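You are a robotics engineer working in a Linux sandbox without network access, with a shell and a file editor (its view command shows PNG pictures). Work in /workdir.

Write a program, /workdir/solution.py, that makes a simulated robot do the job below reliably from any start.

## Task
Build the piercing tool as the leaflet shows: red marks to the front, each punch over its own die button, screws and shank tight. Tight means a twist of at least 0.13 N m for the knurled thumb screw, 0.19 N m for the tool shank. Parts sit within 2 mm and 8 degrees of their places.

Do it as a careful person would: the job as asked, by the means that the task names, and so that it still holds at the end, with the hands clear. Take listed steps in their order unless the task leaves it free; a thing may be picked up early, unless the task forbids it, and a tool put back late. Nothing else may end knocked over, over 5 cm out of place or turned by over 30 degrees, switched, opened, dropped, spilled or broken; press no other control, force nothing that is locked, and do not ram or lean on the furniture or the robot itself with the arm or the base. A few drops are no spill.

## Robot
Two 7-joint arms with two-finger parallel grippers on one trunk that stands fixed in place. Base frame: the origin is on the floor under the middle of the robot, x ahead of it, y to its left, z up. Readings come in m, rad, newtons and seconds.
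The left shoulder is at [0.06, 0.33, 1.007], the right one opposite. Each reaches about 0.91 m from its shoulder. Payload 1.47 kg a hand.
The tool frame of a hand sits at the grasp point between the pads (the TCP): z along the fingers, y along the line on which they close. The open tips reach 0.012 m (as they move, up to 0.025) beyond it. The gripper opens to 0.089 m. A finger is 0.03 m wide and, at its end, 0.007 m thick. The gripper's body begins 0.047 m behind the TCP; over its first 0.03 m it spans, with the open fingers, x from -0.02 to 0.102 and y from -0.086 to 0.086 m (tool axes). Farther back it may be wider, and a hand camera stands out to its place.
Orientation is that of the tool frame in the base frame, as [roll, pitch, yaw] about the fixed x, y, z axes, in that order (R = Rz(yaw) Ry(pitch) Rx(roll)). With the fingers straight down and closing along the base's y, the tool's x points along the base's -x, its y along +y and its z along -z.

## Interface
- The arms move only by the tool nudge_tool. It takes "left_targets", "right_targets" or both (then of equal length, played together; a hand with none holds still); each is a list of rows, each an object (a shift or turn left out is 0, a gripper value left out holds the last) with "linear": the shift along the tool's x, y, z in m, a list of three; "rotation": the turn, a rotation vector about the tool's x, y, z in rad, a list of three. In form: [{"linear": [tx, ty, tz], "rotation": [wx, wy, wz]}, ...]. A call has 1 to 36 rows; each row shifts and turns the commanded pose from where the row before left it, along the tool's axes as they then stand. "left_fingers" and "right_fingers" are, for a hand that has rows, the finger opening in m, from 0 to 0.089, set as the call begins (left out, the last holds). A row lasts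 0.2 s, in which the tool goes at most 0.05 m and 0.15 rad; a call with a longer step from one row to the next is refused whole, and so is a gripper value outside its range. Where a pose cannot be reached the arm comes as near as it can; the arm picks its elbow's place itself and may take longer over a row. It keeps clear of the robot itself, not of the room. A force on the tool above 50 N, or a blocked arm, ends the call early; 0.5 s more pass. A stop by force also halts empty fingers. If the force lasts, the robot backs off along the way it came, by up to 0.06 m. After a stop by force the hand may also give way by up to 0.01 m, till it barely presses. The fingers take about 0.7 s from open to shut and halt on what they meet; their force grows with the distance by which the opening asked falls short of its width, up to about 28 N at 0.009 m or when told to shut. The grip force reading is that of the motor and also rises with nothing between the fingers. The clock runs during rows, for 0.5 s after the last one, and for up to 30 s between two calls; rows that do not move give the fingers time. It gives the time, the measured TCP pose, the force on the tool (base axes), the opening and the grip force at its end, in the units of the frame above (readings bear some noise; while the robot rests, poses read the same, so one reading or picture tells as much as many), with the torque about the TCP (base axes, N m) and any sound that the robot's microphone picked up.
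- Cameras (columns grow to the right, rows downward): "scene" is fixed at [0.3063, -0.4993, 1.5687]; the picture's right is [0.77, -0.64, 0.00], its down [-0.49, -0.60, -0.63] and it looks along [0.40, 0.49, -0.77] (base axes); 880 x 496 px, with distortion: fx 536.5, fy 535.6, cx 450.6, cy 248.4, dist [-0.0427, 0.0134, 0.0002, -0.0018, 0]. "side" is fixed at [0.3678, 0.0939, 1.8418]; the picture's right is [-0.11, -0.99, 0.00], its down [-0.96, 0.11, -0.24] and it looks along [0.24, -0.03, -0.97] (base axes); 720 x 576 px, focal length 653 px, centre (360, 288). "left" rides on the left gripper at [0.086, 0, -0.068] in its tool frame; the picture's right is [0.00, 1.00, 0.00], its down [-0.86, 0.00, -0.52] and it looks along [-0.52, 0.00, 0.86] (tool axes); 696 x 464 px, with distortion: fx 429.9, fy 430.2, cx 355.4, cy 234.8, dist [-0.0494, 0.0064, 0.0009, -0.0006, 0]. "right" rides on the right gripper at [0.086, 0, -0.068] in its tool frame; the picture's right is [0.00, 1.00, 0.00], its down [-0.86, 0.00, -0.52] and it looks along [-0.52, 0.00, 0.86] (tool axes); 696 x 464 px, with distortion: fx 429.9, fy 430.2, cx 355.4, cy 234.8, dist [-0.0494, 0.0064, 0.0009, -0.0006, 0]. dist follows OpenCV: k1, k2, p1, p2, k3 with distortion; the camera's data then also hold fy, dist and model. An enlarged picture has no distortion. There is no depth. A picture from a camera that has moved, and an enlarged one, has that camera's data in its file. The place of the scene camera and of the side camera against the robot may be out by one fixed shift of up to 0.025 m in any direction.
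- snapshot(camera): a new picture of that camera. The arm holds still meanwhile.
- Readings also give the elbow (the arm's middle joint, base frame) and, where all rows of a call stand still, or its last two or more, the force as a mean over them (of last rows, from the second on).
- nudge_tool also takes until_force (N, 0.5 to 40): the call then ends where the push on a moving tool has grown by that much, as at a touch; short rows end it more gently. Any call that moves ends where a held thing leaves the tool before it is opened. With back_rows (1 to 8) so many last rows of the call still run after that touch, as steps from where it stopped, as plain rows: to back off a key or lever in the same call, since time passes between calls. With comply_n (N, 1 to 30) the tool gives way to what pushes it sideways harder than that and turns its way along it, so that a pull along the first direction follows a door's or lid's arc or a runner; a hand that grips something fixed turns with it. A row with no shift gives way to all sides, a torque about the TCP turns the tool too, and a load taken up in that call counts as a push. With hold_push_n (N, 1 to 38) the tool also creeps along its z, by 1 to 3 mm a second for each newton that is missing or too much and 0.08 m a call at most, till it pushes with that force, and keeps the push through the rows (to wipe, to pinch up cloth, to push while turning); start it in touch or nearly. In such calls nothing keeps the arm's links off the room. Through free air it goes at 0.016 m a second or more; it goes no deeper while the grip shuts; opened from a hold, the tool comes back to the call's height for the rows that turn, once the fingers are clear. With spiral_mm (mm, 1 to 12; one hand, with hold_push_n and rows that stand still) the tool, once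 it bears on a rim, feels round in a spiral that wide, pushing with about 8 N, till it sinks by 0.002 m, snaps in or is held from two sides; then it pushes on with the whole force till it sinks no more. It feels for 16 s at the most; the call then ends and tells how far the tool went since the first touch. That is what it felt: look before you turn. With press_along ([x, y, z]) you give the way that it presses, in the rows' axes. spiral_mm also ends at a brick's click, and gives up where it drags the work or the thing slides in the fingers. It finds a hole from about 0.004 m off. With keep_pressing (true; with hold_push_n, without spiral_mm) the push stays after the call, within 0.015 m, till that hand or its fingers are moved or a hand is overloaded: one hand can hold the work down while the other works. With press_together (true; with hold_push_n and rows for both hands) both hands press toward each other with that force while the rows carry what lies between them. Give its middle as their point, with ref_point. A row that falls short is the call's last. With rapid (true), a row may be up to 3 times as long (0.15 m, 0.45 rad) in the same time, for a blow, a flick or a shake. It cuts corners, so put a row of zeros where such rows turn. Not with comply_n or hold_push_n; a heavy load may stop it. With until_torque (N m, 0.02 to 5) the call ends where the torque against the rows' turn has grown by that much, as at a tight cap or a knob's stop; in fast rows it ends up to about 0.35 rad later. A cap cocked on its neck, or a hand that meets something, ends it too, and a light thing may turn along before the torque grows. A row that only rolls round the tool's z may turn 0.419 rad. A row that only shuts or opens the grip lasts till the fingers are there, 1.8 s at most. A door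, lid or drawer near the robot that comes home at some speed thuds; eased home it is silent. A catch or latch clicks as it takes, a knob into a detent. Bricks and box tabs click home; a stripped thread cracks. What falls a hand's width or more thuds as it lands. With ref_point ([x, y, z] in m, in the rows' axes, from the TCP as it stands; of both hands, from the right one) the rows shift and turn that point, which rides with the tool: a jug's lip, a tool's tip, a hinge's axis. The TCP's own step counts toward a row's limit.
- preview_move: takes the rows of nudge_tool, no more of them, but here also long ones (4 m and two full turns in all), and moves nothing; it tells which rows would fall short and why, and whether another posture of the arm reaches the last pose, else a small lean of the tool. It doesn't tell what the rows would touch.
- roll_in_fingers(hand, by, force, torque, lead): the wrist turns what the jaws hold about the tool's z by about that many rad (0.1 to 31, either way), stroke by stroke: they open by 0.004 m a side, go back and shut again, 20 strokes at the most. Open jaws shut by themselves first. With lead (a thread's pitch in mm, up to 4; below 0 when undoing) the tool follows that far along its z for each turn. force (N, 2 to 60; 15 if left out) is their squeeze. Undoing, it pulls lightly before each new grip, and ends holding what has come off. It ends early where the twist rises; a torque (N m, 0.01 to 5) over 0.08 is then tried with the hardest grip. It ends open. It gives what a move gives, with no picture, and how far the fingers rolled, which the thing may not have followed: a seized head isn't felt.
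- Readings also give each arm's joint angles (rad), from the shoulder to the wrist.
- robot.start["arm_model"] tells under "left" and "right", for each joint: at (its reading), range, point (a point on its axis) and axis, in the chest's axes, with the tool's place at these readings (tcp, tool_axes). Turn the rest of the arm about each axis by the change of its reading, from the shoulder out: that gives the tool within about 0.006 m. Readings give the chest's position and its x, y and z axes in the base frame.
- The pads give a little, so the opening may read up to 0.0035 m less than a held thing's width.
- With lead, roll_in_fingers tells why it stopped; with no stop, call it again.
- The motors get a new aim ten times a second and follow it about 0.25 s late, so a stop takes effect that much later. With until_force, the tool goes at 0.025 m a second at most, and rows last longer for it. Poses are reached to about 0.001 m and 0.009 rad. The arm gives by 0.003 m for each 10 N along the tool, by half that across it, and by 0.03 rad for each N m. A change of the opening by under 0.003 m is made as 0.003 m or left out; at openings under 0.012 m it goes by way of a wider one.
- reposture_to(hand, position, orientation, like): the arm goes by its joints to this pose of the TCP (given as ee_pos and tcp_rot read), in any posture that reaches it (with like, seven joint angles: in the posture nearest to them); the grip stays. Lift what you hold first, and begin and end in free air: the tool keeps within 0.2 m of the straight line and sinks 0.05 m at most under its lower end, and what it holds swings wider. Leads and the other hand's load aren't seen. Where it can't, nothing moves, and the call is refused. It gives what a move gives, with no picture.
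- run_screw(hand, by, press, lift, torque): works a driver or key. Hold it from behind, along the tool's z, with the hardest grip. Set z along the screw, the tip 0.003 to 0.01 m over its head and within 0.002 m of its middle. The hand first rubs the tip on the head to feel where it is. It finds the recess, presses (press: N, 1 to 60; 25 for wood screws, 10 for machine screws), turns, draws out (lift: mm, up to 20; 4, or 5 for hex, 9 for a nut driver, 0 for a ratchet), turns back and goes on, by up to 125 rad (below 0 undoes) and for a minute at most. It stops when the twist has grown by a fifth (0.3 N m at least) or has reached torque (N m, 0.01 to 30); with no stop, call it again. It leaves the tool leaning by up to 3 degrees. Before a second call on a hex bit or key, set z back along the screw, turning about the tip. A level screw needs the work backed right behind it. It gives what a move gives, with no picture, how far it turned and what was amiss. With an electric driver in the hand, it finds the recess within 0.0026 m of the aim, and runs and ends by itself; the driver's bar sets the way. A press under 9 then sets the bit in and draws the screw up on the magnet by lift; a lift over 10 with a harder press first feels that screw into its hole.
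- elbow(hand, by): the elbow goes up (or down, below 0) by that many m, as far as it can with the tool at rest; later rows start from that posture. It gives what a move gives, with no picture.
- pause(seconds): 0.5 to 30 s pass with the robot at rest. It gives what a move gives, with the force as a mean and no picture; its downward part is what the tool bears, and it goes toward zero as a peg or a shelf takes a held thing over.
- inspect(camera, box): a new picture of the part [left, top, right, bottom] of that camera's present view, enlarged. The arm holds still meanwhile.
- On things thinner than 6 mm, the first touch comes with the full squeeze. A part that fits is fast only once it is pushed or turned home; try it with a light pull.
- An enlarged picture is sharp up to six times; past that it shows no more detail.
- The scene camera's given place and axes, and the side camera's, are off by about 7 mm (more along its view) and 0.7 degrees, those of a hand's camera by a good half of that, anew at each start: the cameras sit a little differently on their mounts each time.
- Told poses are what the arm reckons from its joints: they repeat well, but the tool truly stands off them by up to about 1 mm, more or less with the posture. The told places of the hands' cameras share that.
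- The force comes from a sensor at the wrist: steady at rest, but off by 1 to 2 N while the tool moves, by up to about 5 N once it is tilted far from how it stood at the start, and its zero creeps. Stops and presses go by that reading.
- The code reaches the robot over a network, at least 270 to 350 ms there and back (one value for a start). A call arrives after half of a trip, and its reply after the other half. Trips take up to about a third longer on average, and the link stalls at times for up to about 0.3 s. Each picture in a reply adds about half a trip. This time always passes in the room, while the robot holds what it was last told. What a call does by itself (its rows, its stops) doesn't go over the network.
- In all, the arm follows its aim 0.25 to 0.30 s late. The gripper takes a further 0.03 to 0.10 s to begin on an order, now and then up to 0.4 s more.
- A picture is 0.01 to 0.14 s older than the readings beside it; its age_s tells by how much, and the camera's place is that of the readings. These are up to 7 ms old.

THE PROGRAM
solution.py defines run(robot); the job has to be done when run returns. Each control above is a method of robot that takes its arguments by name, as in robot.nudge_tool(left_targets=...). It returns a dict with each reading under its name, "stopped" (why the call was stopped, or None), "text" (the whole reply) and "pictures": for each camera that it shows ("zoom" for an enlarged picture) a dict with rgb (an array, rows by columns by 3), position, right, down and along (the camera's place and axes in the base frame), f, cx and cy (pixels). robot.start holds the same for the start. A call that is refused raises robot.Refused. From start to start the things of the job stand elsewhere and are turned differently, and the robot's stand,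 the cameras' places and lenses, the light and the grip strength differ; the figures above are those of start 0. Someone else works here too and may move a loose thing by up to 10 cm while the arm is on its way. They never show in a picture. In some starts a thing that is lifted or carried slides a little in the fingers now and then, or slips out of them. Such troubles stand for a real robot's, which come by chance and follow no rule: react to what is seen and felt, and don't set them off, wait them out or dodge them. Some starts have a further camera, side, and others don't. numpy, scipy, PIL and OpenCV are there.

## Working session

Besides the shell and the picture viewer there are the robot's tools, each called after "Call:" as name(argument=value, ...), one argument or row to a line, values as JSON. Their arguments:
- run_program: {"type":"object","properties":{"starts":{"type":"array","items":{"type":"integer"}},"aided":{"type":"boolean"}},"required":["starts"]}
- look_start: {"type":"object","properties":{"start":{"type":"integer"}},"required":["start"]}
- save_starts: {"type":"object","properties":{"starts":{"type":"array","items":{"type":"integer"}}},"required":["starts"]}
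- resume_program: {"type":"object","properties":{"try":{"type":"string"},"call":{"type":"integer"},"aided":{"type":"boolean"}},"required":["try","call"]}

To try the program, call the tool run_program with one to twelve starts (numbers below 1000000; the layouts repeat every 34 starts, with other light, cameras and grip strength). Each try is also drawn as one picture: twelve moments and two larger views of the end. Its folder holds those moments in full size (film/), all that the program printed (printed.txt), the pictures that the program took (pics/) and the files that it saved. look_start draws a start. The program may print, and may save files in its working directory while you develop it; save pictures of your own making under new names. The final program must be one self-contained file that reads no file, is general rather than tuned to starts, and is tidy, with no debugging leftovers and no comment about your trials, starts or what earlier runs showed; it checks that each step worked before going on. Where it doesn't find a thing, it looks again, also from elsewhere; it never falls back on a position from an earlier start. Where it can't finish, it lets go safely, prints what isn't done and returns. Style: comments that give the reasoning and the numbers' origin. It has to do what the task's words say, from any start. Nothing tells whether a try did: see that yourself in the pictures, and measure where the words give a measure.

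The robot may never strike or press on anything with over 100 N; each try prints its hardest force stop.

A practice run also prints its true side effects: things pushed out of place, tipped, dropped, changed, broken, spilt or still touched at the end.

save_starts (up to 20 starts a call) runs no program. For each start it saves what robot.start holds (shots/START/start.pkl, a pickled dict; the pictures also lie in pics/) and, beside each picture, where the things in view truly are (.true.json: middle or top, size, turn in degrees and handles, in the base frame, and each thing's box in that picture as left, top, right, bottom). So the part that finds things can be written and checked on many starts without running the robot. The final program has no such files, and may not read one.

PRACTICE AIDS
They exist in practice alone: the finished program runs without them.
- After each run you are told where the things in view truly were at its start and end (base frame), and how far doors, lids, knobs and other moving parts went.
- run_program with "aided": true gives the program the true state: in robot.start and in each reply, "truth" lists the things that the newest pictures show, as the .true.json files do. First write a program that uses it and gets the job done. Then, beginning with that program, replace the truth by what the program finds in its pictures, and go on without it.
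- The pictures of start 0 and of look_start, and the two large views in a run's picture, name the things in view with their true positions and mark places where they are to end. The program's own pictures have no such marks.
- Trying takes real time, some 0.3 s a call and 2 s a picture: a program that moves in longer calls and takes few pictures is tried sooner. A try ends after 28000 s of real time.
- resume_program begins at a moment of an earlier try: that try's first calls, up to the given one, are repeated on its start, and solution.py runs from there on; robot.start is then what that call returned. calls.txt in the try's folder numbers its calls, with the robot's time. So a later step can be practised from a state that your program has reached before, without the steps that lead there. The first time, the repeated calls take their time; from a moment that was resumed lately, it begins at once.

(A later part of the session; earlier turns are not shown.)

```bash
cd /workdir && cat src/f_scene.py
```

```text
# ---------------------------------------------------------------- the scene
# Where a part is to be put: as in Part, and with no guide for a bare spot.
Place = namedtuple('Place', 'frame guide entry drop')
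Match = namedtuple('Match', 'score frame')
# A plate may lean on a rail with a long side or with one end; its top is about 10 mm over its origin.
LEANS = [turned_about(pose(), EZ * 10 * MM, lean * DEG) for lean in (0 * EX, 22 * EX, -22 * EX, 11 * EY, -11 * EY)]
# The table's front edge is this far before the base's middle.
FRONT_EDGE = 0.225
# What lies against a wall may seem to be in it, by less than one of these shifts.
NUDGES = pose(3 * MM * np.array([EX, -EX, EY, -EY]))
# The doubt about what stands flat on the table.
ON_TABLE = (0.01, 0.01, 1e-5, 1e-5, 1e-5, 0.1)


class Scene:
    """What is known of the table and of the things on it."""

    def __init__(self):
        self.parts = leaflet_steps()
        fixtures = [Thing(*named) for named in (('base', BASE), ('tray', TRAY), ('rack', RACK),
                                                ('stand', STAND), ('leaflet', LEAFLET))]
        self.things = {thing.name: thing for thing in fixtures + self.parts}
        self.base = self.things['base']
        # Till the base has told the table's height, the usual one of a bench serves.
        self.table = 0.74

    def solids(self, *without):
        return [solid for thing in self.things.values() if thing not in without for solid in thing.solids]

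    def screens(self, *without):
        """What blocks the view: the solids, a little lower, so that parts flush with them still show."""
        return [Solid(solid.frame, solid.half - EZ * 1.5 * MM, solid.round) for solid in self.solids(*without)]

    def relief(self, *without):
        return Relief(self.solids(*without), self.table)

    def skyline(self, *without):
        """The relief to travel over, as if the tallest loose thing could be anywhere."""
        # That is a spring on the tray; before the survey, reckon with the pillars' height.
        known = self.things['tray'].frame is not None
        floor = TRAY_HEIGHT + 56 if known else BASE_HEIGHT + PILLAR_HEIGHT
        return Relief(self.solids(*without), self.table + floor * MM)

    def is_on_table(self, point):
        """Whether a point is over the table and before the leaflet."""
        ahead, left = point[:2] - self.base.frame[:2, 3]
        leaflet = self.things['leaflet']
        return ahead > -FRONT_EDGE and left < FENCE and all(
            solid.distance(point) > 15 * MM for solid in leaflet.solids)

    def seat_of(self, part):
        """Where a part belongs, going by the thing that it is lined up with."""
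        guide = self.things[part.guide]
        frame = guide.frame @ (part.seat if guide is self.base else inverse(guide.seat) @ part.seat)
        return Place(frame, guide, part.entry, part.drop)

    def tray_place(self, part):
        tray, place = self.things['tray'], TRAY_PLACES[part.name]
        return Place(tray.frame @ at_mm(*place), tray, -place[2] * MM, -place[2] * MM / 2)

    def places(self, part):
        """Its seat, and its place on the tray if it has one."""
        on_tray = not part.is_plate and self.things['tray'].frame is not None
        return [self.seat_of(part)] + ([self.tray_place(part)] if on_tray else [])

    def is_seated(self, part):
        """Whether a part's frame is at its seat, or down the thread from there, as nearly as pictures can tell."""
        step = difference(self.seat_of(part).frame, part.frame)
        return (np.hypot(*step[:2]) < 3 * MM and -part.thread - 3 * MM < step[2] < 3 * MM
                and tilt_of(part.frame) < 4 * DEG and abs(wrap(step[5], 2 * np.pi / part.turns)) < 15 * DEG)

    def settled(self, part, frame):
        """A small part's pose, with what a picture tells poorly taken from the hole or the ground that bears it."""
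        for place in self.places(part):
            x, y, z = carry(inverse(place.frame), carry(frame, part.shape.middle)) - part.shape.middle
            if np.hypot(x, y) < 3 * MM and z < place.entry - 3 * MM and tilt_of(frame) < 8 * DEG:
                return place.frame @ pose([x, y, max(z, -part.thread)])
        # Of two ends that are alike, the one toward the robot serves as the top.
        if part.reversible and frame[0, 2] > 0 and tilt_of(frame) > 30 * DEG:
            frame = turned_about(frame, carry(frame, part.shape.middle), np.pi * frame[:3, 1])
        rise = self.relief(part).rise(NUDGES @ frame, part.shape.skin, 0).min()
        return shifted(frame, EZ * rise * (abs(rise) < 2.5 * MM))

    def candidates(self, views, plans, shape, doubt, hidden_by=(), guesses=(), starts=(pose(),)):
        """Poses of a shape that the pictures bear out, the best first, each with its likeness."""
        yaws = np.arange(-180, 0 if shape.mark is None else 180, 4)
        guesses = [*guesses] + [frame for plan in plans for frame in matches([plan], shape, yaws, 3)]
        frames = [fit(views, shape, frame @ start, SEARCH, doubt, hidden_by).frame
                  for frame, start in product(guesses, starts)]
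        return sorted((Match(likeness(views, shape, frame, hidden_by), frame) for frame in frames),
                      key=lambda match: -match.score)

    def find_base(self, views):
        for lift in (0, -0.03, 0.03):
            plan = Plan(views, self.table + BASE_HEIGHT * MM + lift)
            score, frame = self.candidates(views, [plan], BASE, LEVEL)[0]
            if score > 0.5:
                self.base.frame = frame
                return True
        return False

    def find_plates(self, views, plates):
        """Give each plate the place that suits it best, and no place to two of them."""
        # Their tops are about 13 mm above the table, or 27 mm on the rails.
        plans = [Plan(views, self.table + height * MM) for height in (13, 27)]
        found = [(score, frame, plate) for plate in plates for score, frame in
                 self.candidates(views, plans, plate.shape, (0.01,) * 3 + (0.3, 0.15, 0.1), starts=LEANS)]
        for plate in plates:
            plate.frame = None
        for score, frame, plate in sorted(found, key=lambda match: -match[0]):
            taken = any(apart(frame, part.frame)[0] < 30 * MM for part in self.parts if part.frame is not None)
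            if plate.frame is None and score > 0.35 and not taken:
                plate.frame = frame

    def find_tray(self, views):
        """Find the tray, and with it the small parts that still wait on it."""
        tray = self.things['tray']
        plan = Plan(views, self.table + TRAY_HEIGHT * MM)
        score, frame = self.candidates(views, [plan], TRAY, ON_TABLE)[0]
        if score < 0.5:
            return

        def springs_show(way):
            tops = carry(way, np.array([np.add(place, (10, 0, 54)) * MM for name, place in TRAY_PLACES.items()
                                        if 'spring' in name]))
            return sum((hues(view.colours(tops))[:, WARM] * view.sees(tops)).sum() for view in views)
        # Its outline is the same both ways round; the yellow springs tell the rear.
        tray.frame = max((frame, frame @ at_mm(yaw=np.pi)),
                         key=springs_show if tray.frame is None else lambda way: -apart(way, tray.frame)[1])
        for part in self.parts:
            if part.on_tray:
                part.frame = self.tray_place(part).frame

    def find_fixtures(self, views):
        """Find the things that the hands only have to keep clear of."""
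        plates = [solid for part in self.parts for solid in part.solids]
        plan = Plan(views, self.table + 6 * MM)
        # Plates may hide most of the rack; the packing plate waits on its front end.
        packing = self.things['packing plate'].frame
        guesses = [] if packing is None else [on_floor(packing, self.table) @ at_mm(y=128)]
        self.things['rack'].frame = self.candidates(views, [plan], RACK, ON_TABLE, plates, guesses,
                                                    [at_mm(x) for x in (0, -5, 5)])[0].frame
        backing = self.things['backing plate'].frame
        if backing is not None:
            under = on_floor(backing, self.table)
            self.things['stand'].frame = fit(views, STAND, under, SEARCH, np.divide(ON_TABLE, 3), plates).frame
        feet = matches([plan], LEAFLET, np.arange(-130, -50, 1.5), 5)
        self.things['leaflet'].frame = next((foot for foot in feet if foot[0, 3] > self.base.frame[0, 3]), None)

    def expected(self, part):
        """Poses that a part may well have: where it was, in its seat or stuck on the way in, or on the tray."""
        frames = [shifted(place.frame, EZ * height) for place in self.places(part)
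                  for height in np.arange(-part.thread, place.entry + MM, 5 * MM)]
        return frames + [part.frame] * (part.frame is not None)

    def rate(self, views, part, guesses, blurs, leaning_=False):
        """Fit a part from each guess. Returns scores and poses, the best first.

        What floats, or is sunk in other things, scores less, unless the part is expected there.
        So does what is partly out of the pictures, or where the part was felt for in vain.
        """
        relief, hidden, expected = self.relief(part), self.screens(part), np.array(self.expected(part))
        doubt = (8 * MM,) * 3 + (0.2,) * 3 if part.is_plate or leaning_ else (5 * MM, 5 * MM, 1.5 * MM, 0.05, 0.05, 0.2)
        rated = []
        for guess in guesses:
            frame = fit(views, part.shape, guess, blurs, spread_about(guess, part.shape.middle, doubt), hidden).frame
            rises = relief.rise(NUDGES @ frame, part.shape.skin, 0)
            amiss = abs(rises).min()
            if leaning_:
                # It may be in a hole, which the relief does not have; with more freedom, more is asked of it.
                amiss = max(-rises.max(), 0) + 4.5 * MM
            elif tilt_of(frame) < 15 * DEG and np.linalg.norm(expected[:, :3, 3] - frame[:3, 3], axis=1).min() < 4 * MM:
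                amiss = 0
            score = likeness(views, part.shape, frame, hidden, lenience=0.5 if part.is_plate else 0.15)
            score *= min(1, 0.15 + np.mean([view.sees(carry(frame, part.shape.face)) for view in views]))
            ghosts = sum(np.linalg.norm(carry(frame, part.shape.middle) - spot) < 10 * MM for spot in part.ghosts)
            rated.append(Match(score - np.clip(50 * amiss - 0.15, 0, 0.35) - 0.12 * ghosts, frame))
        return sorted(rated, key=lambda match: -match.score)

    def suspects(self, view, part):
        """Where one wide picture suggests that a moved or fallen part may be, the likeliest first."""
        guesses, relief = [], self.relief(part)
        if part.is_plate:
            # On the table, on rails, on the base or across the pins.
            for height in (13, 27, 40, 60):
                found = matches([Plan([view], self.table + height * MM)], part.shape, np.arange(0, 360, 4), 3)
                guesses += [frame @ lean for frame, lean in product(found, LEANS)]
        else:
            for tilt in (part.lies, 0 if part.stands else 180):
                # Its plainest outline is that of its body or head: the sides if it lies, else the top.
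                posture, lying = part.posture(tilt), tilt == part.lies
                heights = carry(posture, part.shape.solids[0].surface(np.inf))[:, 2]
                level = heights.mean() if lying else heights.max()
                guesses += matches([Plan([view], level, relief, self.solids(part))], part.shape,
                                   np.arange(0, 360, 7.5 if lying else 90), 40, shifted(posture, -EZ * level))
        guesses = [frame for frame in guesses if self.is_on_table(carry(frame, part.shape.middle))]
        spots = []
        for score, frame in self.rate([view], part, guesses + self.expected(part), SEARCH):
            middle = carry(frame, part.shape.middle)
            if score > 0.25 and all(np.linalg.norm(middle - spot) > 25 * MM for spot in spots):
                spots.append(middle)
                yield frame

    def identify(self, views, part, suspect):
        """The score and the pose of a part at or near a suspect in close views, however it lies or stands."""
        middle = carry(suspect, part.shape.middle)
        guesses = [suspect] + [frame for frame in self.expected(part) if apart(frame, suspect)[0] < 20 * MM]
        if part.is_plate:
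            guesses += [suspect @ lean for lean in LEANS[1:]]
        else:
            ground = carry(suspect, part.shape.skin)[:, 2].min()
            plans = [Plan([view], ground + 8 * MM, None, self.screens(part), middle[:2]) for view in views]
            for tilt, roll in part.rests:
                yaws = np.arange(0, 360, 6) if tilt % 180 else np.arange(0, 360 / part.turns, 12)
                guesses += matches(plans, part.shape, yaws, 3, shifted(part.posture(tilt, roll), -EZ * 8 * MM))
        return self.rate(views, part, guesses, SEARCH[2:] if part.is_plate else REFINE)[0]

    def identify_leaning(self, views, part, suspect):
        """The same for a small part that leans on something or is jammed in a hole; this takes several views."""
        middle, guesses = carry(suspect, part.shape.middle), []
        for lift in (-8 * MM, 0, 8 * MM):
            plans = [Plan([view], middle[2] + lift, None, self.screens(part), middle[:2]) for view in views]
            for tilt in (15, 35, 55, 73, 107, 125, 145, 165)[:4 if part.reversible else 8]:
                posture = pose(axes=turn(tilt * DEG * EY)) @ pose(-part.shape.middle)
                guesses += matches(plans, part.shape, np.arange(0, 360, 10), 2, posture)
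        guesses = [frame @ at_mm(yaw=roll * DEG) for _, frame in self.rate(views, part, guesses, SEARCH[4:], True)[:3]
                   for roll in np.arange(0, 360 / part.turns, 30)]
        return self.rate(views, part, guesses, REFINE, True)[0]
```

```bash
cd /workdir && cat src/g_plans.py
```

```text
# ---------------------------------------------------------------- planning
# On each side, the fingers come down past a part with this much room, and let go by that much.
ROOM, RELEASE = 4 * MM, 2.5 * MM
# The cost of a hand that clears its surroundings sideways by no more than so many mm.
TIGHTNESS = {7: 0, 4: 0.5, 2: 2, 1: 6}
# A part is set down on the way if that saves more than this.
DETOUR = 6
# How far a part may slide down in the fingers and still be held.
SLIDE = 20 * MM
# The turn that finishes a threaded part; no stroke is shorter.
LAST_STROKE = 45 * DEG
# For pushing: the shut hand, its fingertips, and the axes that it may have.
SHUT_HAND = hand_points(0)
FINGERTIPS = np.vstack([solid.surface(3 * MM) for solid in finger_solids(0)[:6]])
POKING = leaning(AZIMUTHS[::3, None], np.array([-35, -20, 0, 20, 35, 45, 53]) * DEG).reshape(-1, 3, 3)
# For getting at a fallen part: any axes, with the line on which the fingers close aslant if need be.
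ATTITUDES = np.array([turn(heading * DEG * EZ) @ turn(slant * DEG * EX) @ leaning(0., lean * DEG) for heading, slant, lean
                      in product(range(0, 360, 12), (0, -11, 11, -22, 22), (-30, -15, 0, 10, 20, 30, 40, 50, 58))])

# tool: the hand's pose in the part's frame. drop: how far above the place the hand has to stop.
Carry = namedtuple('Carry', 'cost arm tool width place drop')
# The same, by a grip that is only good for laying the part down again.
Fetch = namedtuple('Fetch', Carry._fields)
# way: the hand's shifts, step by step. end: where that should leave the part.
Push = namedtuple('Push', 'cost arm tool way end')
Stroke = namedtuple('Stroke', 'cost arm tool width angle')


def cheapest(plans):
    return min((plan for plan in plans if np.isfinite(plan.cost)), key=lambda plan: plan.cost, default=None)


def strain(arm, tools, rise=0.1):
    """The cost of tool poses for an arm's last joint, for its reach there and that much higher, and for the fence."""
    spare = np.minimum(arm.spare_reach(tools), arm.spare_reach(shifted(tools, EZ * rise)))
    twist, room = np.abs(arm.twist(tools)), arm.fence_room(tools)
    cost = (np.maximum(35 * MM - np.array([spare, room]), 0) ** 2).sum(0) / (14 * MM) ** 2 + (twist / (100 * DEG)) ** 4
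    # What has been tried in vain is better done another way.
    for tried in arm.tried:
        cost = cost + 5 * ((np.linalg.norm(tools[..., :3, 3] - tried[:3, 3], axis=-1) < 15 * MM)
                           & (np.abs(tools[..., :3, :3] - tried[:3, :3]).max((-2, -1)) < 0.3))
    return np.where((spare > 4 * MM) & (room > 0) & (twist < 158 * DEG) & (tools[..., 2, 2] < -0.4), cost, np.inf)


def rising(tools):
    """The way up, for each unit of height, that keeps the pads in their own planes and so clear of what they span."""
    across = tools[..., :3, 1]
    return (EZ - across[..., 2:] * across) / (1 - across[..., 2:] ** 2)


def crowding(relief, tools, points, allowed=0.0):
    """The cost of tool poses for want of room, and how far they must stay above their places."""
    costs, rises = np.full(len(tools), np.inf), np.zeros(len(tools))
    # A few of the points are enough to rule out most poses.
    left = np.flatnonzero(relief.rise(tools, points[::11], 1) <= allowed)
    for clearance, tightness in TIGHTNESS.items():
        rise = np.maximum(relief.rise(tools[left], points, clearance) + 0.9 * MM, 0)
        cost = np.where(rise <= allowed, tightness + rise / (6 * MM), np.inf)
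        better = cost < costs[left]
        costs[left[better]], rises[left[better]] = cost[better], rise[better]
        left = left[costs[left] > tightness]
    return costs, rises


class Planner:
    """Ways to move one part, with all else as it stands.

    Costs come as arrays by arm, azimuth and grip. held: the grip that a hand has on it now.
    """

    def __init__(self, arms, scene, part, held=None):
        self.arms, self.scene, self.part, self.relief = arms, scene, part, scene.relief(part)
        self.held, self.upright = held, tilt_of(part.frame) < 30 * DEG
        tools, widths, costs = zip(*part.grips + part.side_grips * (not self.upright) + [held] * bool(held))
        self.tools = pose(axes=turn(np.outer(AZIMUTHS, EZ)))[:, None] @ np.array(tools)
        self.widths, self.costs = np.array(widths), np.transpose(costs)
        # Turning a part that fits several ways round is stepping through the azimuths. A profile
        # is kept the way round that it came, as long as that is known.
        price = 4 if 1 < part.turns < ROUND and not (part.is_plate or part.fallen) else 0.2
        self.steps = {step: price * (step > 0) for step in range(0, ROUND, ROUND // part.turns)}

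    def holding(self, frame, room=ROOM, drop=0.0, rise=None, every=1):
        """For the part at that pose: the costs of every so many grips, and how far it must stay above."""
        tools, suited = frame @ self.tools, np.isfinite(self.costs) & (np.arange(len(self.widths)) % every == 0)
        costs, rises = np.full((2,) + suited.shape, np.inf), np.zeros(suited.shape)
        # Unless told otherwise, it has to be lifted over the pillars.
        rise = rise or self.scene.base.frame[2, 3] + (PILLAR_HEIGHT + 12) * MM + SLIDE - frame[2, 3]
        costs[:, suited] = [strain(arm, tools[suited], rise) for arm in self.arms]
        for width in np.unique(self.widths[np.isfinite(costs).any((0, 1))]):
            chosen = np.isfinite(costs).any(0) & (self.widths == width)
            crowded, rises[chosen] = crowding(self.relief, tools[chosen], hand_points(width, width + 2 * room), drop)
            costs[:, chosen] += crowded
        return costs, rises

    def any_turn(self, putting):
        return np.min([np.roll(putting, -step, 1) + price for step, price in self.steps.items()], 0)

    def carry(self, taking, place, putting, rises):
        """The best single grip, given the costs at both ends."""
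        plans = []
        for step, price in self.steps.items():
            total = self.costs + taking + np.roll(putting, -step, 1) + price
            arm, row, column = np.unravel_index(total.argmin(), total.shape)
            turned = place._replace(frame=place.frame @ at_mm(yaw=AZIMUTHS[step]))
            plans.append(Carry(total.min(), self.arms[arm], self.tools[row, column], self.widths[column],
                               turned, rises[(row + step) % ROUND, column]))
        return min(plans, key=lambda plan: plan.cost)

    def next_move(self, regrip=False):
        """The plan for the part's next move. regrip: the grip that it is held by will not do for the seat."""
        seat = self.scene.seat_of(self.part)
        seating, rises = self.holding(seat.frame, RELEASE, seat.drop)
        if self.held:
            taking = np.full(seating.shape, np.inf)
            taking[[bool(arm.load) for arm in self.arms], 0, -1] = 0
            seating[..., -1] += np.inf if regrip else 0
        else:
            taking = self.holding(self.part.frame)[0]
        plans = [self.carry(taking, seat, seating + (0 if self.is_read(self.part.frame) else np.inf), rises)]
        # No detour can do better than the cheapest grips at both ends.
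        if plans[0].cost < min((self.costs + seating).min() + taking.min(), seating.min() + 3) + DETOUR:
            return plans[0]
        places = list(self.resting_places())
        stops = [self.holding(place.frame, ROOM, place.drop) for place in places]
        # What is still to come after each stop, by way of two more stops at the most.
        rest = [DETOUR + np.where(rises > 0, np.inf, self.costs + costs + self.any_turn(seating)).min()
                if self.is_read(place.frame) else np.inf for place, (costs, rises) in zip(places, stops)]
        for _ in range(2):
            onward = np.min([self.any_turn(costs) + cost for (costs, _), cost in zip(stops, rest)], 0)
            rest = [min(cost, DETOUR + np.where(rises > 0, np.inf, self.costs + costs + onward).min())
                    for (costs, rises), cost in zip(stops, rest)]
        plans += [self.carry(taking, place, costs + min(cost, 100 if self.held else np.inf), rises)
                  for place, (costs, rises), cost in zip(places, stops, rest)]
        # A plate is pushed first, and a small part fetched into the open, if it is hard to take where it is.
        at_once = 2 * (self.costs + taking).min() if cheapest(plans) else np.inf
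        if not self.held and at_once > 2.5 * DETOUR:
            plans = ([push for push in self.first_pushes() if push.cost < at_once] or plans if self.part.is_plate
                     else plans + list(self.fetches(places, np.array(rest))))
        if cheapest(plans) is None:
            raise Trouble('no hand can get at it')
        return cheapest(plans)

    def is_read(self, frame):
        """Only a button's top shows well how it is turned, so it is stood up and looked at before it is put in."""
        return not self.part.shape.lines or tilt_of(frame) < 30 * DEG

    def resting_places(self):
        """Places to leave the part for a new grip: upright, and if need be on its side or as it lies."""
        part, postures = self.part, []
        # Turning a button over puts a corner of the pads under it; being squat, it bears a short drop.
        drop = 7 * MM * bool(part.shape.lines and not self.upright)
        if part.stands:
            yield from self.free_spots(pose(), np.arange(0, 360 / part.turns, 15 if part.is_plate else 30), drop)
        else:
            yield self.scene.tray_place(part)
        if not part.is_plate:
            postures = [] if self.upright else [part.grounded(part.frame[:3, :3])]
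            if abs(part.frame[2, 2]) > 0.3 and (postures or self.held):
                postures += [part.posture(part.lies, roll) for roll in (90, 270)[:1 + bool(part.shape.lines)]]
        for posture in postures:
            yield from self.free_spots(posture, range(0, 360, 30), 4 * MM + drop)

    def free_spots(self, posture, yaws, drop):
        """Free, level places near the robot, on the table or for a plate on rails: a few for each yaw."""
        scene, part = self.scene, self.part
        supports = [scene.things['rack'], scene.things['stand']] * part.is_plate
        support = Relief([solid for thing in supports for solid in thing.solids], scene.table)
        others = scene.relief(part, *supports)
        points = np.unique(carry(posture, part.shape.skin) * [1, 1, 0], axis=0)
        # A part that can roll is left well inside the table's edge.
        front, left = scene.base.frame[:2, 3] + [(10 if part.is_plate else 65) * MM - FRONT_EDGE, FENCE - 30 * MM]
        spots = np.array(list(product(np.arange(front, front + 0.2, 0.01), np.arange(left - 0.9, left, 0.01), [0])))
        for yaw in np.multiply(yaws, DEG):
            places = pose(spots, turn(yaw * EZ))
            corners = spots[:, None] + carry(at_mm(yaw=yaw) @ posture, part.shape.hull)
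            places = places[(corners[..., 0].min(1) > front) & (corners[..., 1].max(1) < left)]
            places = places[others.rise(places, points, 12 if part.is_plate else 35) < scene.table + MM]
            # It lies firmly if each of its outer quarters is borne at the same height.
            places[:, 2, 3] = support.rise(places, points, 4)
            for signs in product((-1, 1), repeat=2):
                quarter = (points[:, :2] * signs > 0.3 * points[:, :2].max(0)).all(1)
                places = places[support.rise(places, points[quarter], 0) > -MM] if part.is_plate else places
            # The nearest ones for the left arm, for both, and for the right.
            for y in (0.35, 0.2, 0.05, -0.25):
                if len(places):
                    place = places[np.linalg.norm(places[:, :2, 3] - [0.2, y], axis=1).argmin()]
                    places = places[np.linalg.norm(places[:, :3, 3] - place[:3, 3], axis=1) > 0.05]
                    yield Place(place @ posture, None, 0.0, drop)

    def pinches(self):
        """The best few ways to get hold of a small part at all: anywhere along it, askew or by its ends."""
        part, axis = self.part, self.part.frame[:3, 2]
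        skin = carry(part.frame, np.vstack([solid.surface(4 * MM) for solid in part.shape.solids]))
        axes = ATTITUDES[np.isfinite([strain(arm, pose(part.middle, ATTITUDES)) for arm in self.arms]).any(0)]
        ups = rising(axes)
        # The part as each hand has it, at the end of its way down and before.
        passing = np.hstack([(skin - part.middle - height * ups[:, None]) @ axes for height in (0, 7 * MM, 16 * MM)])
        # Askew, the pads have to turn it before they hold it.
        skew = np.arcsin(np.abs(axes[:, :, 1] @ axis))
        awkward = 3 * np.sin(2 * skew) ** 2 + skew + 6 * axes[:, 2, 1] ** 2 + 0.5 * (axes[:, 2, 0] < 0)
        found = []
        # A point of its axis is to lie within the pads, by a margin from their ends and from their sides.
        for along, margin, aside in product(np.array([-4, 0, 4] if part.shape.lines else [-19, -10, 0, 10, 19]) * MM,
                                            np.array([1.7, 2.6, 4, 6.5]) * MM, (-1, -0.5, 0, 0.5, 1)):
            point = along * axis @ axes
            x, z = point[:, 0] - aside * (15 * MM - margin), point[:, 2] + margin
            within = (np.abs(passing[..., 0] - x[:, None]) < 18 * MM) & (passing[..., 2] < z[:, None] + 3 * MM)
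            low, high = (pick(passing[..., 1], axis=1, where=within, initial=limit)
                         for pick, limit in ((np.min, 1), (np.max, -1)))
            widths = np.clip(np.ceil((high - low) / (2 * MM) - 1.2) * 2 * MM, 6 * MM, 0.1)
            places = np.stack([x, (low + high) / 2, z - tip_reach(widths)], 1)
            off_balance = abs(along - (skin.mean(0) - part.middle) @ axis)
            found.append((pose(part.middle + (axes @ places[..., None])[..., 0], axes), widths,
                          awkward + 8 * MM / margin + (off_balance / (18 * MM)) ** 2))
        tools, widths, costs = map(np.concatenate, zip(*found))
        costs = costs + np.array([strain(arm, tools) for arm in self.arms]) + np.where(widths < 0.075, 0, np.inf)
        for width in np.unique(widths[np.isfinite(costs).any(0)]):
            # The fingers reach farther as they close on a part that turns between them.
            points = hand_points(width + 2 * ROOM, width, min(width, 2 * part.shape.solids[0].half[0]))
            for height in (0, 25 * MM):
                chosen = np.isfinite(costs).any(0) & (widths == width)
                at = shifted(tools[chosen], height * rising(tools[chosen]))
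                costs[:, chosen] += crowding(self.relief, at, points)[0] / (1 + 3 * (height > 0))
        best = np.column_stack(np.unravel_index(costs.argsort(None)[:30], costs.shape))
        return [(costs[arm, index], self.arms[arm], inverse(part.frame) @ tools[index], widths[index])
                for arm, index in best if np.isfinite(costs[arm, index])]

    def fetches(self, places, rest):
        """Ways to bring a small part to one of these places, from each of which so much is still to do."""
        frames = np.array([place.frame for place in places])
        # Such a grip is too unsure to stand it up by; it is laid down as it lies, or else on its side.
        turning = np.where(frames[:, 2, :3] @ self.part.frame[2, :3] > 0.99, 0, np.where(abs(frames[:, 2, 2]) < 0.3, 5, np.inf))
        rest = rest + np.where([place.guide is None for place in places], turning, np.inf)
        for cost, arm, tool, width in self.pinches():
            crowded, rises = crowding(self.relief, frames @ tool, hand_points(width + 2 * ROOM), 4 * MM)
            costs = cost + strain(arm, frames @ tool) + crowded + rest
            yield Fetch(costs.min(), arm, tool, width, places[costs.argmin()], rises[costs.argmin()])

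    def pokes(self, frame, point, ahead):
        """The few best ways to stand the shut fingertips just outside a plate's side, at that point of its top edge."""
        tips = FINGERTIPS @ np.swapaxes(POKING, 1, 2)
        tools = []
        for height in (self.scene.table + 3 * MM, point[2] - 4.5 * MM):
            rise = height - tips[..., 2].min(1)
            lead = np.where(tips[..., 2] + rise[:, None] < point[2] + 2 * MM, tips @ ahead, -np.inf).argmax(1)
            place = point - 5 * MM * ahead - tips[np.arange(len(tips)), lead]
            tools.append(pose(np.c_[place[:, :2], rise], POKING))
        tools = np.concatenate(tools)
        # A low, upright finger pushes best.
        costs = (np.array([strain(arm, tools) for arm in self.arms]) + 3 + 2 * tools[:, 2, 2]
                 + 2 * (np.arange(len(tools)) >= len(POKING)) + (tools[:, 2, 0] < 0))
        chosen = np.isfinite(costs).any(0)
        around = Relief([solid.moved(frame) for solid in self.part.shape.solids], 0.0)
        costs[:, chosen] += np.maximum(*[crowding(relief, tools[chosen], SHUT_HAND)[0] for relief in (self.relief, around)])
        best = np.column_stack(np.unravel_index(costs.argsort(None)[:4], costs.shape))
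        return [(costs[arm, tool], self.arms[arm], tools[tool]) for arm, tool in best if np.isfinite(costs[arm, tool])]

    def pushes(self, frame):
        """Ways to slide a plate from that pose, with the shut fingertips against one of its sides.

        Friction under it resists turning as if it acted at about 0.7 of the way to the
        corners. So a push at a point of the plate moves it along an arc.
        """
        body, table = self.part.shape.solids[0], self.scene.table
        points, floor = body.surface(6 * MM), on_floor(frame, table)
        sunk = max(self.relief.rise(frame, points, 0), 0)
        limits = self.scene.base.frame[:2, 3] + [-0.17, FENCE - 60 * MM]
        for heading, share in product(np.arange(4) * 90 * DEG, (-0.75, -0.4, 0, 0.4, 0.75)):
            ahead, aside = turn(heading * EZ)[:, :2].T
            contact = (share * aside - ahead + 2 * EZ) * body.half
            pokes = self.pokes(frame, carry(frame, contact), floor[:3, :3] @ ahead)
            for force in [ahead + slant * aside for slant in (-0.25, 0, 0.25) if pokes]:
                spin = np.cross(contact, force)[2] / (0.7 * np.hypot(*body.half[:2])) ** 2
                scale = 10 * MM / np.linalg.norm(force + spin * np.cross(EZ, contact))
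                step, frames = floor @ pose(scale * force, turn(scale * spin * EZ)) @ inverse(floor), [frame]
                while len(frames) < 14 and abs(len(frames) * scale * spin) < 70 * DEG:
                    moved = step @ frames[-1]
                    # A leaning plate rides up on what it leans on; any higher step stops it.
                    rise = self.relief.rise(moved, points, 1) - sunk
                    if rise > 4.5 * MM or moved[0, 3] < limits[0] or moved[1, 3] > max(limits[1], frame[1, 3]):
                        break
                    frames.append(shifted(moved, EZ * max(rise, 0)))
                way = np.array([carry(moved, contact) - carry(frame, contact) for moved in frames]) * [1, 1, 0]
                way[1:] += 5 * MM * floor[:3, :3] @ ahead
                costs = []
                for cost, arm, tool in pokes:
                    hands = pose(tool[:3, 3] + way, tool[:3, :3])
                    costs.append(cost + np.maximum.accumulate(
                        strain(arm, hands) + crowding(self.relief, hands, SHUT_HAND)[0]))
                for count in range(2, len(frames), 2):
                    cost, (_, arm, tool) = min(zip(np.array(costs)[:, count], pokes), key=lambda pair: pair[0])
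                    # Pushed off what it leans on, it falls flat.
                    flat = on_floor(frames[count], table)
                    end = flat if self.relief.rise(flat, points, 0) < MM else frames[count]
                    if np.isfinite(cost):
                        yield Push(DETOUR + cost / 2 + 0.2 * count, arm, inverse(frame) @ tool, way[:count + 1], end)

    def first_pushes(self):
        """Pushes that leave the plate where it can be taken, at once or after two more at the most."""
        grips = self.tools[np.isfinite(self.costs)][::5]

        def promise(chain):
            tools = chain[2] @ grips
            return chain[0] - 100 * max(np.minimum(arm.spare_reach(tools), arm.fence_room(tools)).max()
                                        for arm in self.arms)
        # A chain is its cost, its first push and the pose that it ends at; of those that end alike, one is kept.
        chains, seen = [(0, None, self.part.frame)], set()
        for _ in range(3):
            longer = sorted(((cost + push.cost, first or push, push.end) for cost, first, frame in chains
                             for push in self.pushes(frame)), key=lambda chain: -chain[0])
            cells = {tuple(np.rint([*chain[2][:2, 3] / (15 * MM), yaw_of(chain[2]) / (10 * DEG)])): chain
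                     for chain in longer}
            chains = [chain for cell, chain in cells.items() if cell not in seen]
            seen.update(cells)
            plans = [first._replace(cost=DETOUR + cost + 2 * (self.costs + self.holding(frame, every=5)[0]).min())
                     for cost, first, frame in chains]
            if cheapest(plans):
                break
            chains = sorted(chains, key=promise)[:20]
        return plans

    def touch(self):
        """The arm, and its pose in the part's frame, that stand the shut fingertips' edge on the part's top."""
        axes = leaning(AZIMUTHS[3:16, None], np.arange(20, 55, 5) * DEG)
        tools = pose(2 * self.part.shape.middle * EZ - axes @ [-15.5 * MM, 0, tip_reach(0) + 0.5 * MM], axes)
        poses = shifted(self.part.frame @ tools, EZ * 3 * MM).reshape(-1, 4, 4)
        # A hand that is there already is preferred. It needs room to turn a step either way.
        costs = [strain(arm, poses) + 3 * arm.parked + np.linalg.norm((poses - arm.aim)[:, :3, :3], axis=(1, 2))
                 for arm in self.arms] + crowding(self.relief, poses, SHUT_HAND)[0]
        costs = ndimage.maximum_filter1d(costs.reshape((2,) + axes.shape[:2]), 3, axis=1)
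        arm, row, column = np.unravel_index(costs.argmin(), costs.shape)
        if np.isinf(costs.min()):
            raise Trouble('no hand has room to press it')
        return self.arms[arm], tools[row, column]

    def stroke(self, seat):
        """The best way to turn a threaded part clockwise, right down to its seat."""
        steps = np.arange(ROUND // 2 + 1)
        costs = 0.5 * self.costs + self.holding(seat, rise=35 * MM)[0]
        # A stroke is as good as the worst of its poses, and short ones cost time.
        total = np.maximum.accumulate([np.roll(costs, step, 1) for step in steps])[1:]
        total += 12 / AZIMUTHS[steps[1:], None, None, None]
        total[AZIMUTHS[steps[1:]] < LAST_STROKE] = np.inf
        step, arm, row, column = np.unravel_index(total.argmin(), total.shape)
        if np.isinf(total.min()):
            raise Trouble('no hand has room to turn it')
        return Stroke(total.min(), self.arms[arm], self.tools[row, column], self.widths[column], AZIMUTHS[step + 1])
```

```bash
cd /workdir && cat dev/m65.py; echo ------; cat dev/m66.py; echo ------; cat dev/h.py; echo -----; cat dev/p.py; echo ----; cat dev/e5.py dev/e16.py; cat dev/brief.sh dev/build.sh dev/sum.sh; ls runs | tail -30
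```

```text
exec(open('/workdir/dev/common.py').read())
import re
for run in ('runs/045_start5','runs/041_start3'):
    V=loadviews(run); sc=Scene(); prev={}
    for l in open(run+'/log.txt'):
        m=re.match(r'(\d+) guide (.*)',l)
        if not m: continue
        n=int(m[1]); d=dict.__getitem__(V,n)[0]; view=V[n]
        for k,f in view.things.items(): sc.things[k].frame=f
        part=sc.things[d['held']]; part.frame=view.tool@d['in_hand']; g=sc.things[part.guide]
        if np.linalg.norm((part.frame-g.frame)[:2,3])>0.1: continue
        t=time.time(); f=fit_around(view,g.shape,g.frame,(1*MM,1*MM,0.5*MM,1e-4,1e-4,0.3*DEG),sc.solids(g))
        old=np.array(m[2].split(']')[0][1:].split(),float); new=difference(g.frame,f.frame)[:3]*1e3
        if np.hypot(*(old-new)[:2])>0.35: print(run[5:8],n,part.name,d['arm'],old,m[2].split()[-1],'->',np.round(new,2),'%.2f %.1fs'%(f.support,time.time()-t))
------
exec(open('/workdir/dev/common.py').read())
run='runs/041_start3'; V=loadviews(run); sc=Scene(); ims=[]
for n in (102,284,291,656):
    d=dict.__getitem__(V,n)[0]; view=V[n]
    for k,f in view.things.items(): sc.things[k].frame=f
    part=sc.things[d['held']]; part.frame=view.tool@d['in_hand']; g=sc.things[part.guide]; o=[]
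    for x in np.arange(-3,3.1,0.75):
        f=fit([view],g.shape,g.frame@at_mm(x),SEARCH[4:]+(0.2,),(1*MM,1*MM,0.5*MM,1e-4,1e-4,0.3*DEG),sc.solids(g)); dd=difference(g.frame,f.frame)*1e3
        o.append('%.1f:%.2f'%(dd[0],f.support))
    print(n,*o); f=fit_around(view,g.shape,g.frame,(1*MM,1*MM,0.5*MM,1e-4,1e-4,0.3*DEG),sc.solids(g))
    ims.append(draw(view,[(g.shape,f.frame,sc.solids(g))]))
cv2.imwrite('v/m.png',np.vstack([np.hstack(ims[:2]),np.hstack(ims[2:])]))
------


# ---- development harness
import pickle,time,base64,zlib,traceback
np.set_printoptions(precision=2,suppress=True,linewidth=200)
def fs(f): return 'None' if f is None else '%s yaw %.2f tilt %.2f'%(np.round(f[:3,3]*1e3,1),yaw_of(f)/DEG,tilt_of(f)/DEG)
def ds(a,b):
    d=difference(a,b); return '%s %s'%(np.round(d[:3]*1e3,2),np.round(d[3:]/DEG,2))
def desc(c,part):
    if c is None: return 'none'
    g=c.tool; take=part.frame@g; push=isinstance(c,Push); goal=c.end if push else c.place.frame; put=shifted(take,c.way[-1]) if push else goal@g; w=0 if push else c.width
    return ('FETCH ' if isinstance(c,Fetch) else '')+'%s %.1f %s az%.0f l%.0f at %s w%.0f d%.1f spare %.0f %.0f tw %.0f %.0f to %s y%.0f'%('PUSH' if push else '',c.cost,c.arm.name[0],np.arctan2(g[0,1],-g[1,1])/DEG,np.arcsin(np.clip(g[2,0],-1,1))/DEG,np.round((g@[0,0,tip_reach(w),1])[:3]*1e3).astype(int),w*1e3,0 if push else c.drop*1e3,c.arm.spare_reach(take)*1e3,c.arm.spare_reach(put)*1e3,c.arm.twist(take)/DEG,c.arm.twist(put)/DEG,np.round(goal[:3,3]*1e3).astype(int),wrap(yaw_of(goal)/DEG+90,360))
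class Proxy:
    def __init__(s,robot,n=0): s.r=robot; s.n=n; s.start=robot.start; s.Refused=robot.Refused; s.last=robot.start; s.truth={}
    def __getattr__(s,k):
        f=getattr(s.r,k)
        def call(**kw):
            s.n+=1; r=f(**kw); s.last=r
            h=kw.get('hand') or ('left' if 'left_targets' in kw else 'right' if 'right_targets' in kw else None)
            if h:
                t=' | '.join(l for l in r['text'].split('\n') if not l.startswith(('left_','right_','time','chest','truth')) and 'joints allow' not in l)[:260]
                print(s.n,r['time'],k[:5],h[0],len(kw.get(h+'_targets',[])),{a:b for a,b in kw.items() if not a.endswith('targets') and a not in('position','orientation','like','hand')},np.round(np.array(r[h+'_ee_pos'])*1e3,1),np.array(r[h+'_joint angles']),'F',np.array(r[h+'_wrist_force']),'T',np.array(r[h+'_ft_torque']),'gap',r[h+'_finger_gap'],t,file=TRACE,flush=True)
            for t in r.get('truth') or []: s.truth[t['name']]=t
            return r
        return call
DEV={}; TRACE=open('trace.txt','w')
LOG=open('log.txt','w')
def note(*a,view=None,shape=None,frame=None,hidden=()):
    r=DEV['r']; print(r.n,*a,file=LOG,flush=True)
    if view is not None:
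        im=view.rgb[...,::-1].astype(np.uint8).copy()
        if shape is not None:
            pts,ac,f,w,_=measure_edges(view,shape,frame,0.3*MM,list(hidden)+view.fingers)
            for p,ww in zip(view.project(pts),w):
                cv2.circle(im,(int(p[0]*16),int(p[1]*16)),16,(0,int(255*min(1,ww*2)),int(255*max(0,1-ww*2))),-1,cv2.LINE_AA,4)
        cv2.putText(im,'%d %s'%(r.n,a[0]),(4,18),0,0.6,(0,255,255),2)
        cv2.imwrite('n%04d_%s.jpg'%(r.n,a[0].split()[0]),im)
def snapshot_state(job):
    st={'things':{n:{k:v for k,v in vars(t).items() if k not in ('shape','grips','side_grips','thread','name','seat','guide','entry','drop','turns','twist','leading','stands','rests','reversible','lies')} for n,t in job.scene.things.items()},
        'scene':{k:v for k,v in vars(job.scene).items() if k not in('things','parts','base')},
        'arms':[{k:v for k,v in vars(a).items() if k not in('robot','wide_view')} for a in job.arms],
        'pics':[{'f':a.wide_view.focal[0],'fy':a.wide_view.focal[1],'cx':a.wide_view.centre[0]+.5,'cy':a.wide_view.centre[1]+.5,'dist':a.wide_view.lens} for a in job.arms],
        'job':{k:v for k,v in vars(job).items() if k not in('robot','scene','arms','left','right','held','arm') and not callable(v)},'arm':job.arm.name,
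        'held':job.held and job.held.name,'n':job.robot.n}
    pickle.dump(st,open('state_%04d.pkl'%job.robot.n,'wb'))
def make_job(robot):
    if 'STATE' not in globals():
        DEV['r']=Proxy(robot); return Job(DEV['r'])
    st=pickle.loads(zlib.decompress(base64.b64decode(STATE))); r=DEV['r']=Proxy(robot,st['n'])
    job=Job.__new__(Job); job.robot=r; job.scene=Scene(); vars(job.scene).update(st['scene']); vars(job).update(st['job'])
    for n,d in st['things'].items(): vars(job.scene.things[n]).update({k:v for k,v in d.items() if k not in ("rests","stands")})
    job.arms=[]
    for d,p in zip(st['arms'],st['pics']):
        a=Arm.__new__(Arm); a.bias=np.zeros(6); a.load=None; a.offsets={}; a.tried=[]; vars(a).update(d); a.robot=r; p['rgb']=np.zeros((a.size[1],a.size[0],3)); a.wide_view=View(p,a.tool,a.mount,a.gap); job.arms.append(a)
    job.arms.sort(key=lambda a:a.side); job.right,job.left=job.arms
    for a in job.arms:
        if 'fence' not in vars(a): a.fence=0.55
    job.arm=job.left if st.get('arm')=='left' else job.right; job.troubles=0; job.held=job.scene.things.get(st['held']); return job
_look=globals().get("_look",Arm.look)
VIEWS=[]
def look(self,*a,**k):
    v=_look(self,*a,**k)
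    VIEWS.append(dict(n=self.robot.n,arm=self.name,tool=v.tool,mount=self.mount.copy(),told=self.told_mount,gap=v.gap,in_hand=DEV['job'].in_hand if 'job' in DEV else None,held=DEV['job'].held and DEV['job'].held.name,focal=v.focal,centre=v.centre,lens=v.lens,
        things={n:None if t.frame is None else t.frame.copy() for n,t in DEV['job'].scene.things.items()} if 'job' in DEV else None))
    return v
Arm.look=look
def guarded(body):
    def run(robot):
        job=DEV['job']=make_job(robot)
        try: body(job)
        except Exception: note(traceback.format_exc()); print(traceback.format_exc()[-600:])
        pickle.dump(VIEWS,open('views.pkl','wb')); note('END')
    return run
CHAOS={'arm':False,'rng':np.random.default_rng(1)}
_follow=globals().get("_follow",Arm.follow)
def follow(self,poses,fingers=None,**o):
    if CHAOS['arm'] and self.load and len(poses)>4 and not o and CHAOS['rng'].random()<(0.8 if len(poses)>11 else 1):
        CHAOS['arm']=False; k=int(CHAOS['rng'].integers(1,len(poses)-2)); load=self.load
        _follow(self,poses[:k]); self.load=None
        _follow(self,poses[k:k+2],fingers=max(load+8*MM,0.013)); note('DROP at',k,len(poses),fs(self.tool))
        self.load=load; return _follow(self,[self.aim],fingers=0)
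    return _follow(self,poses,fingers,**o)
Arm.follow=follow
def truth_note(job,name):
    t=job.robot.truth.get(name.replace('left ','').replace('right ','')) or job.robot.truth.get(name)
    note('truth',name,t and (t['centre'],t['yaw'],t['tilt']))
_find=globals().get("_find",Job.find)
def find(self,part):
    try: _find(self,part)
    finally:
        key=part.name.replace('left ','').replace('right ','')
        note('  truth',[(np.round(np.array(t['centre'])*1e3,1).tolist(),t['yaw'],t['tilt']) for n,t in self.robot.truth.items() if key in n],'mid',None if part.frame is None else np.round(part.middle*1e3,1),None if part.frame is None else part.frame[:3,2])
Job.find=find
-----
SEED=1; MAXFAIL=4; LAST='tool shank'; DROP=lambda p: not p.is_plate and 'button' not in p.name
def PRE(job):
    for a in job.arms: a.read(job.robot.start); a.aim=a.tool
    job.robot.n=477; job.left.parked=False; job.arm=job.left; part=job.scene.things['triangular die button']
    part.on_tray=False; part.frame=pose([0.7065,-0.008,0.83]); job.take_stock(part)
----
@guarded
def run(job):
    if job.scene.base.frame is None:
        job.survey()
        for th in job.scene.things.values():
            if th.name not in TRAY_PLACES: note(th.name,fs(th.frame))
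        for a in job.arms: note(a.name,ds(a.told_mount,a.mount))
    for part in job.scene.parts:
        if part.done: continue
        snapshot_state(job)
        if not job.fit_part(part): break
    snapshot_state(job); job.stand_clear(); print('undone',[p.name for p in job.scene.parts if not p.done][:2])
@guarded
def run(job):
    sc=job.scene
    if sc.base.frame is None: job.survey()
    if 'PRE' in globals(): PRE(job)
    CHAOS['rng']=np.random.default_rng(int(sc.things['tray'].frame[0,3]*1e5)+SEED); fails=0
    job.tighten=lambda part:None
    plan0=job.plan
    def plan(part,regrip=False):
        try: return plan0(part,regrip)
        except Trouble:
            job.troubles+=4; raise
    job.plan=plan; advance0=job.advance
    def advance(part):
        if job.troubles>=4: job.troubles=9; raise Trouble('harness: enough')
        advance0(part)
    job.advance=advance
    for part in sc.parts:
        if part.done: continue
        snapshot_state(job); CHAOS['arm']=DROP(part) and part.on_tray or DROP(part) and part.is_plate
        ok=job.fit_part(part); CHAOS['arm']=False; note('RESULT',part.name,ok,job.troubles)
        if not ok:
            fails+=1; part.done=True
            if job.held: job.held=None; job.arm.load=None; job.arm.set_fingers(OPEN)
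            if fails>=MAXFAIL or part.is_plate or 'spring' in part.name or 'button' in part.name: break
        if part.name==LAST: break
    snapshot_state(job); job.stand_clear()
#!/bin/bash
# usage: brief.sh [RUN] [from] [to]
cd /workdir; R=${1:-$(ls -d runs/* | tail -1)}
awk -v a=${2:-0} -v b=${3:-99999} '$1>=a&&$1<=b' $R/log.txt | grep -v "^[0-9]* \(suspect\|sure\|wide\|guide\|seen\|down\|shut\|held\|miss\|placed\|pressed\|stroke [0-9]\)" | cut -c1-170
#!/bin/bash
# usage: build.sh [extra files]; concatenates the sources into solution.py
cd /workdir; cat src/[a-z]_*.py "$@" > solution.py; python3 -m py_compile solution.py && rm -rf __pycache__; date
#!/bin/bash
# usage: sum.sh RUN  -> plans, troubles and odd calls of a harness run
cd /workdir; d=$(ls -d runs/$1* | tail -1); echo $d
grep -E "^[0-9]+ ((left|right|round|square|oblong|triangular|packing|die|stripper|punch|backing|tool) [a-z ]+ (PUSH)? ?[0-9]|TROUBLE|strokes|no route|pressed|pushed|set down|last stroke|Traceback|END)" $d/log.txt | cut -c1-${2:-150}
grep -E "blocked|force on the tool|left the tool|thud|crack|slid" $d/trace.txt | sed -E 's/\[[^]]*\]//g' | cut -c1-220 | head -${3:-12}
tail -1 $d/trace.txt | cut -c1-12
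026_start2
027_start2
028_start1
028_start3
029_start1
030_start1
031_start1
032_start1
033_start1
034_start1
035_start4
036_start0
036_start9
037_start10
037_start11
037_start15
037_start5
037_start6
037_start7
037_start8
037_start9
038_start35
038_start41
039_start35
040_start41
041_start3
042_start3
043_start5
044_start5
045_start5
```

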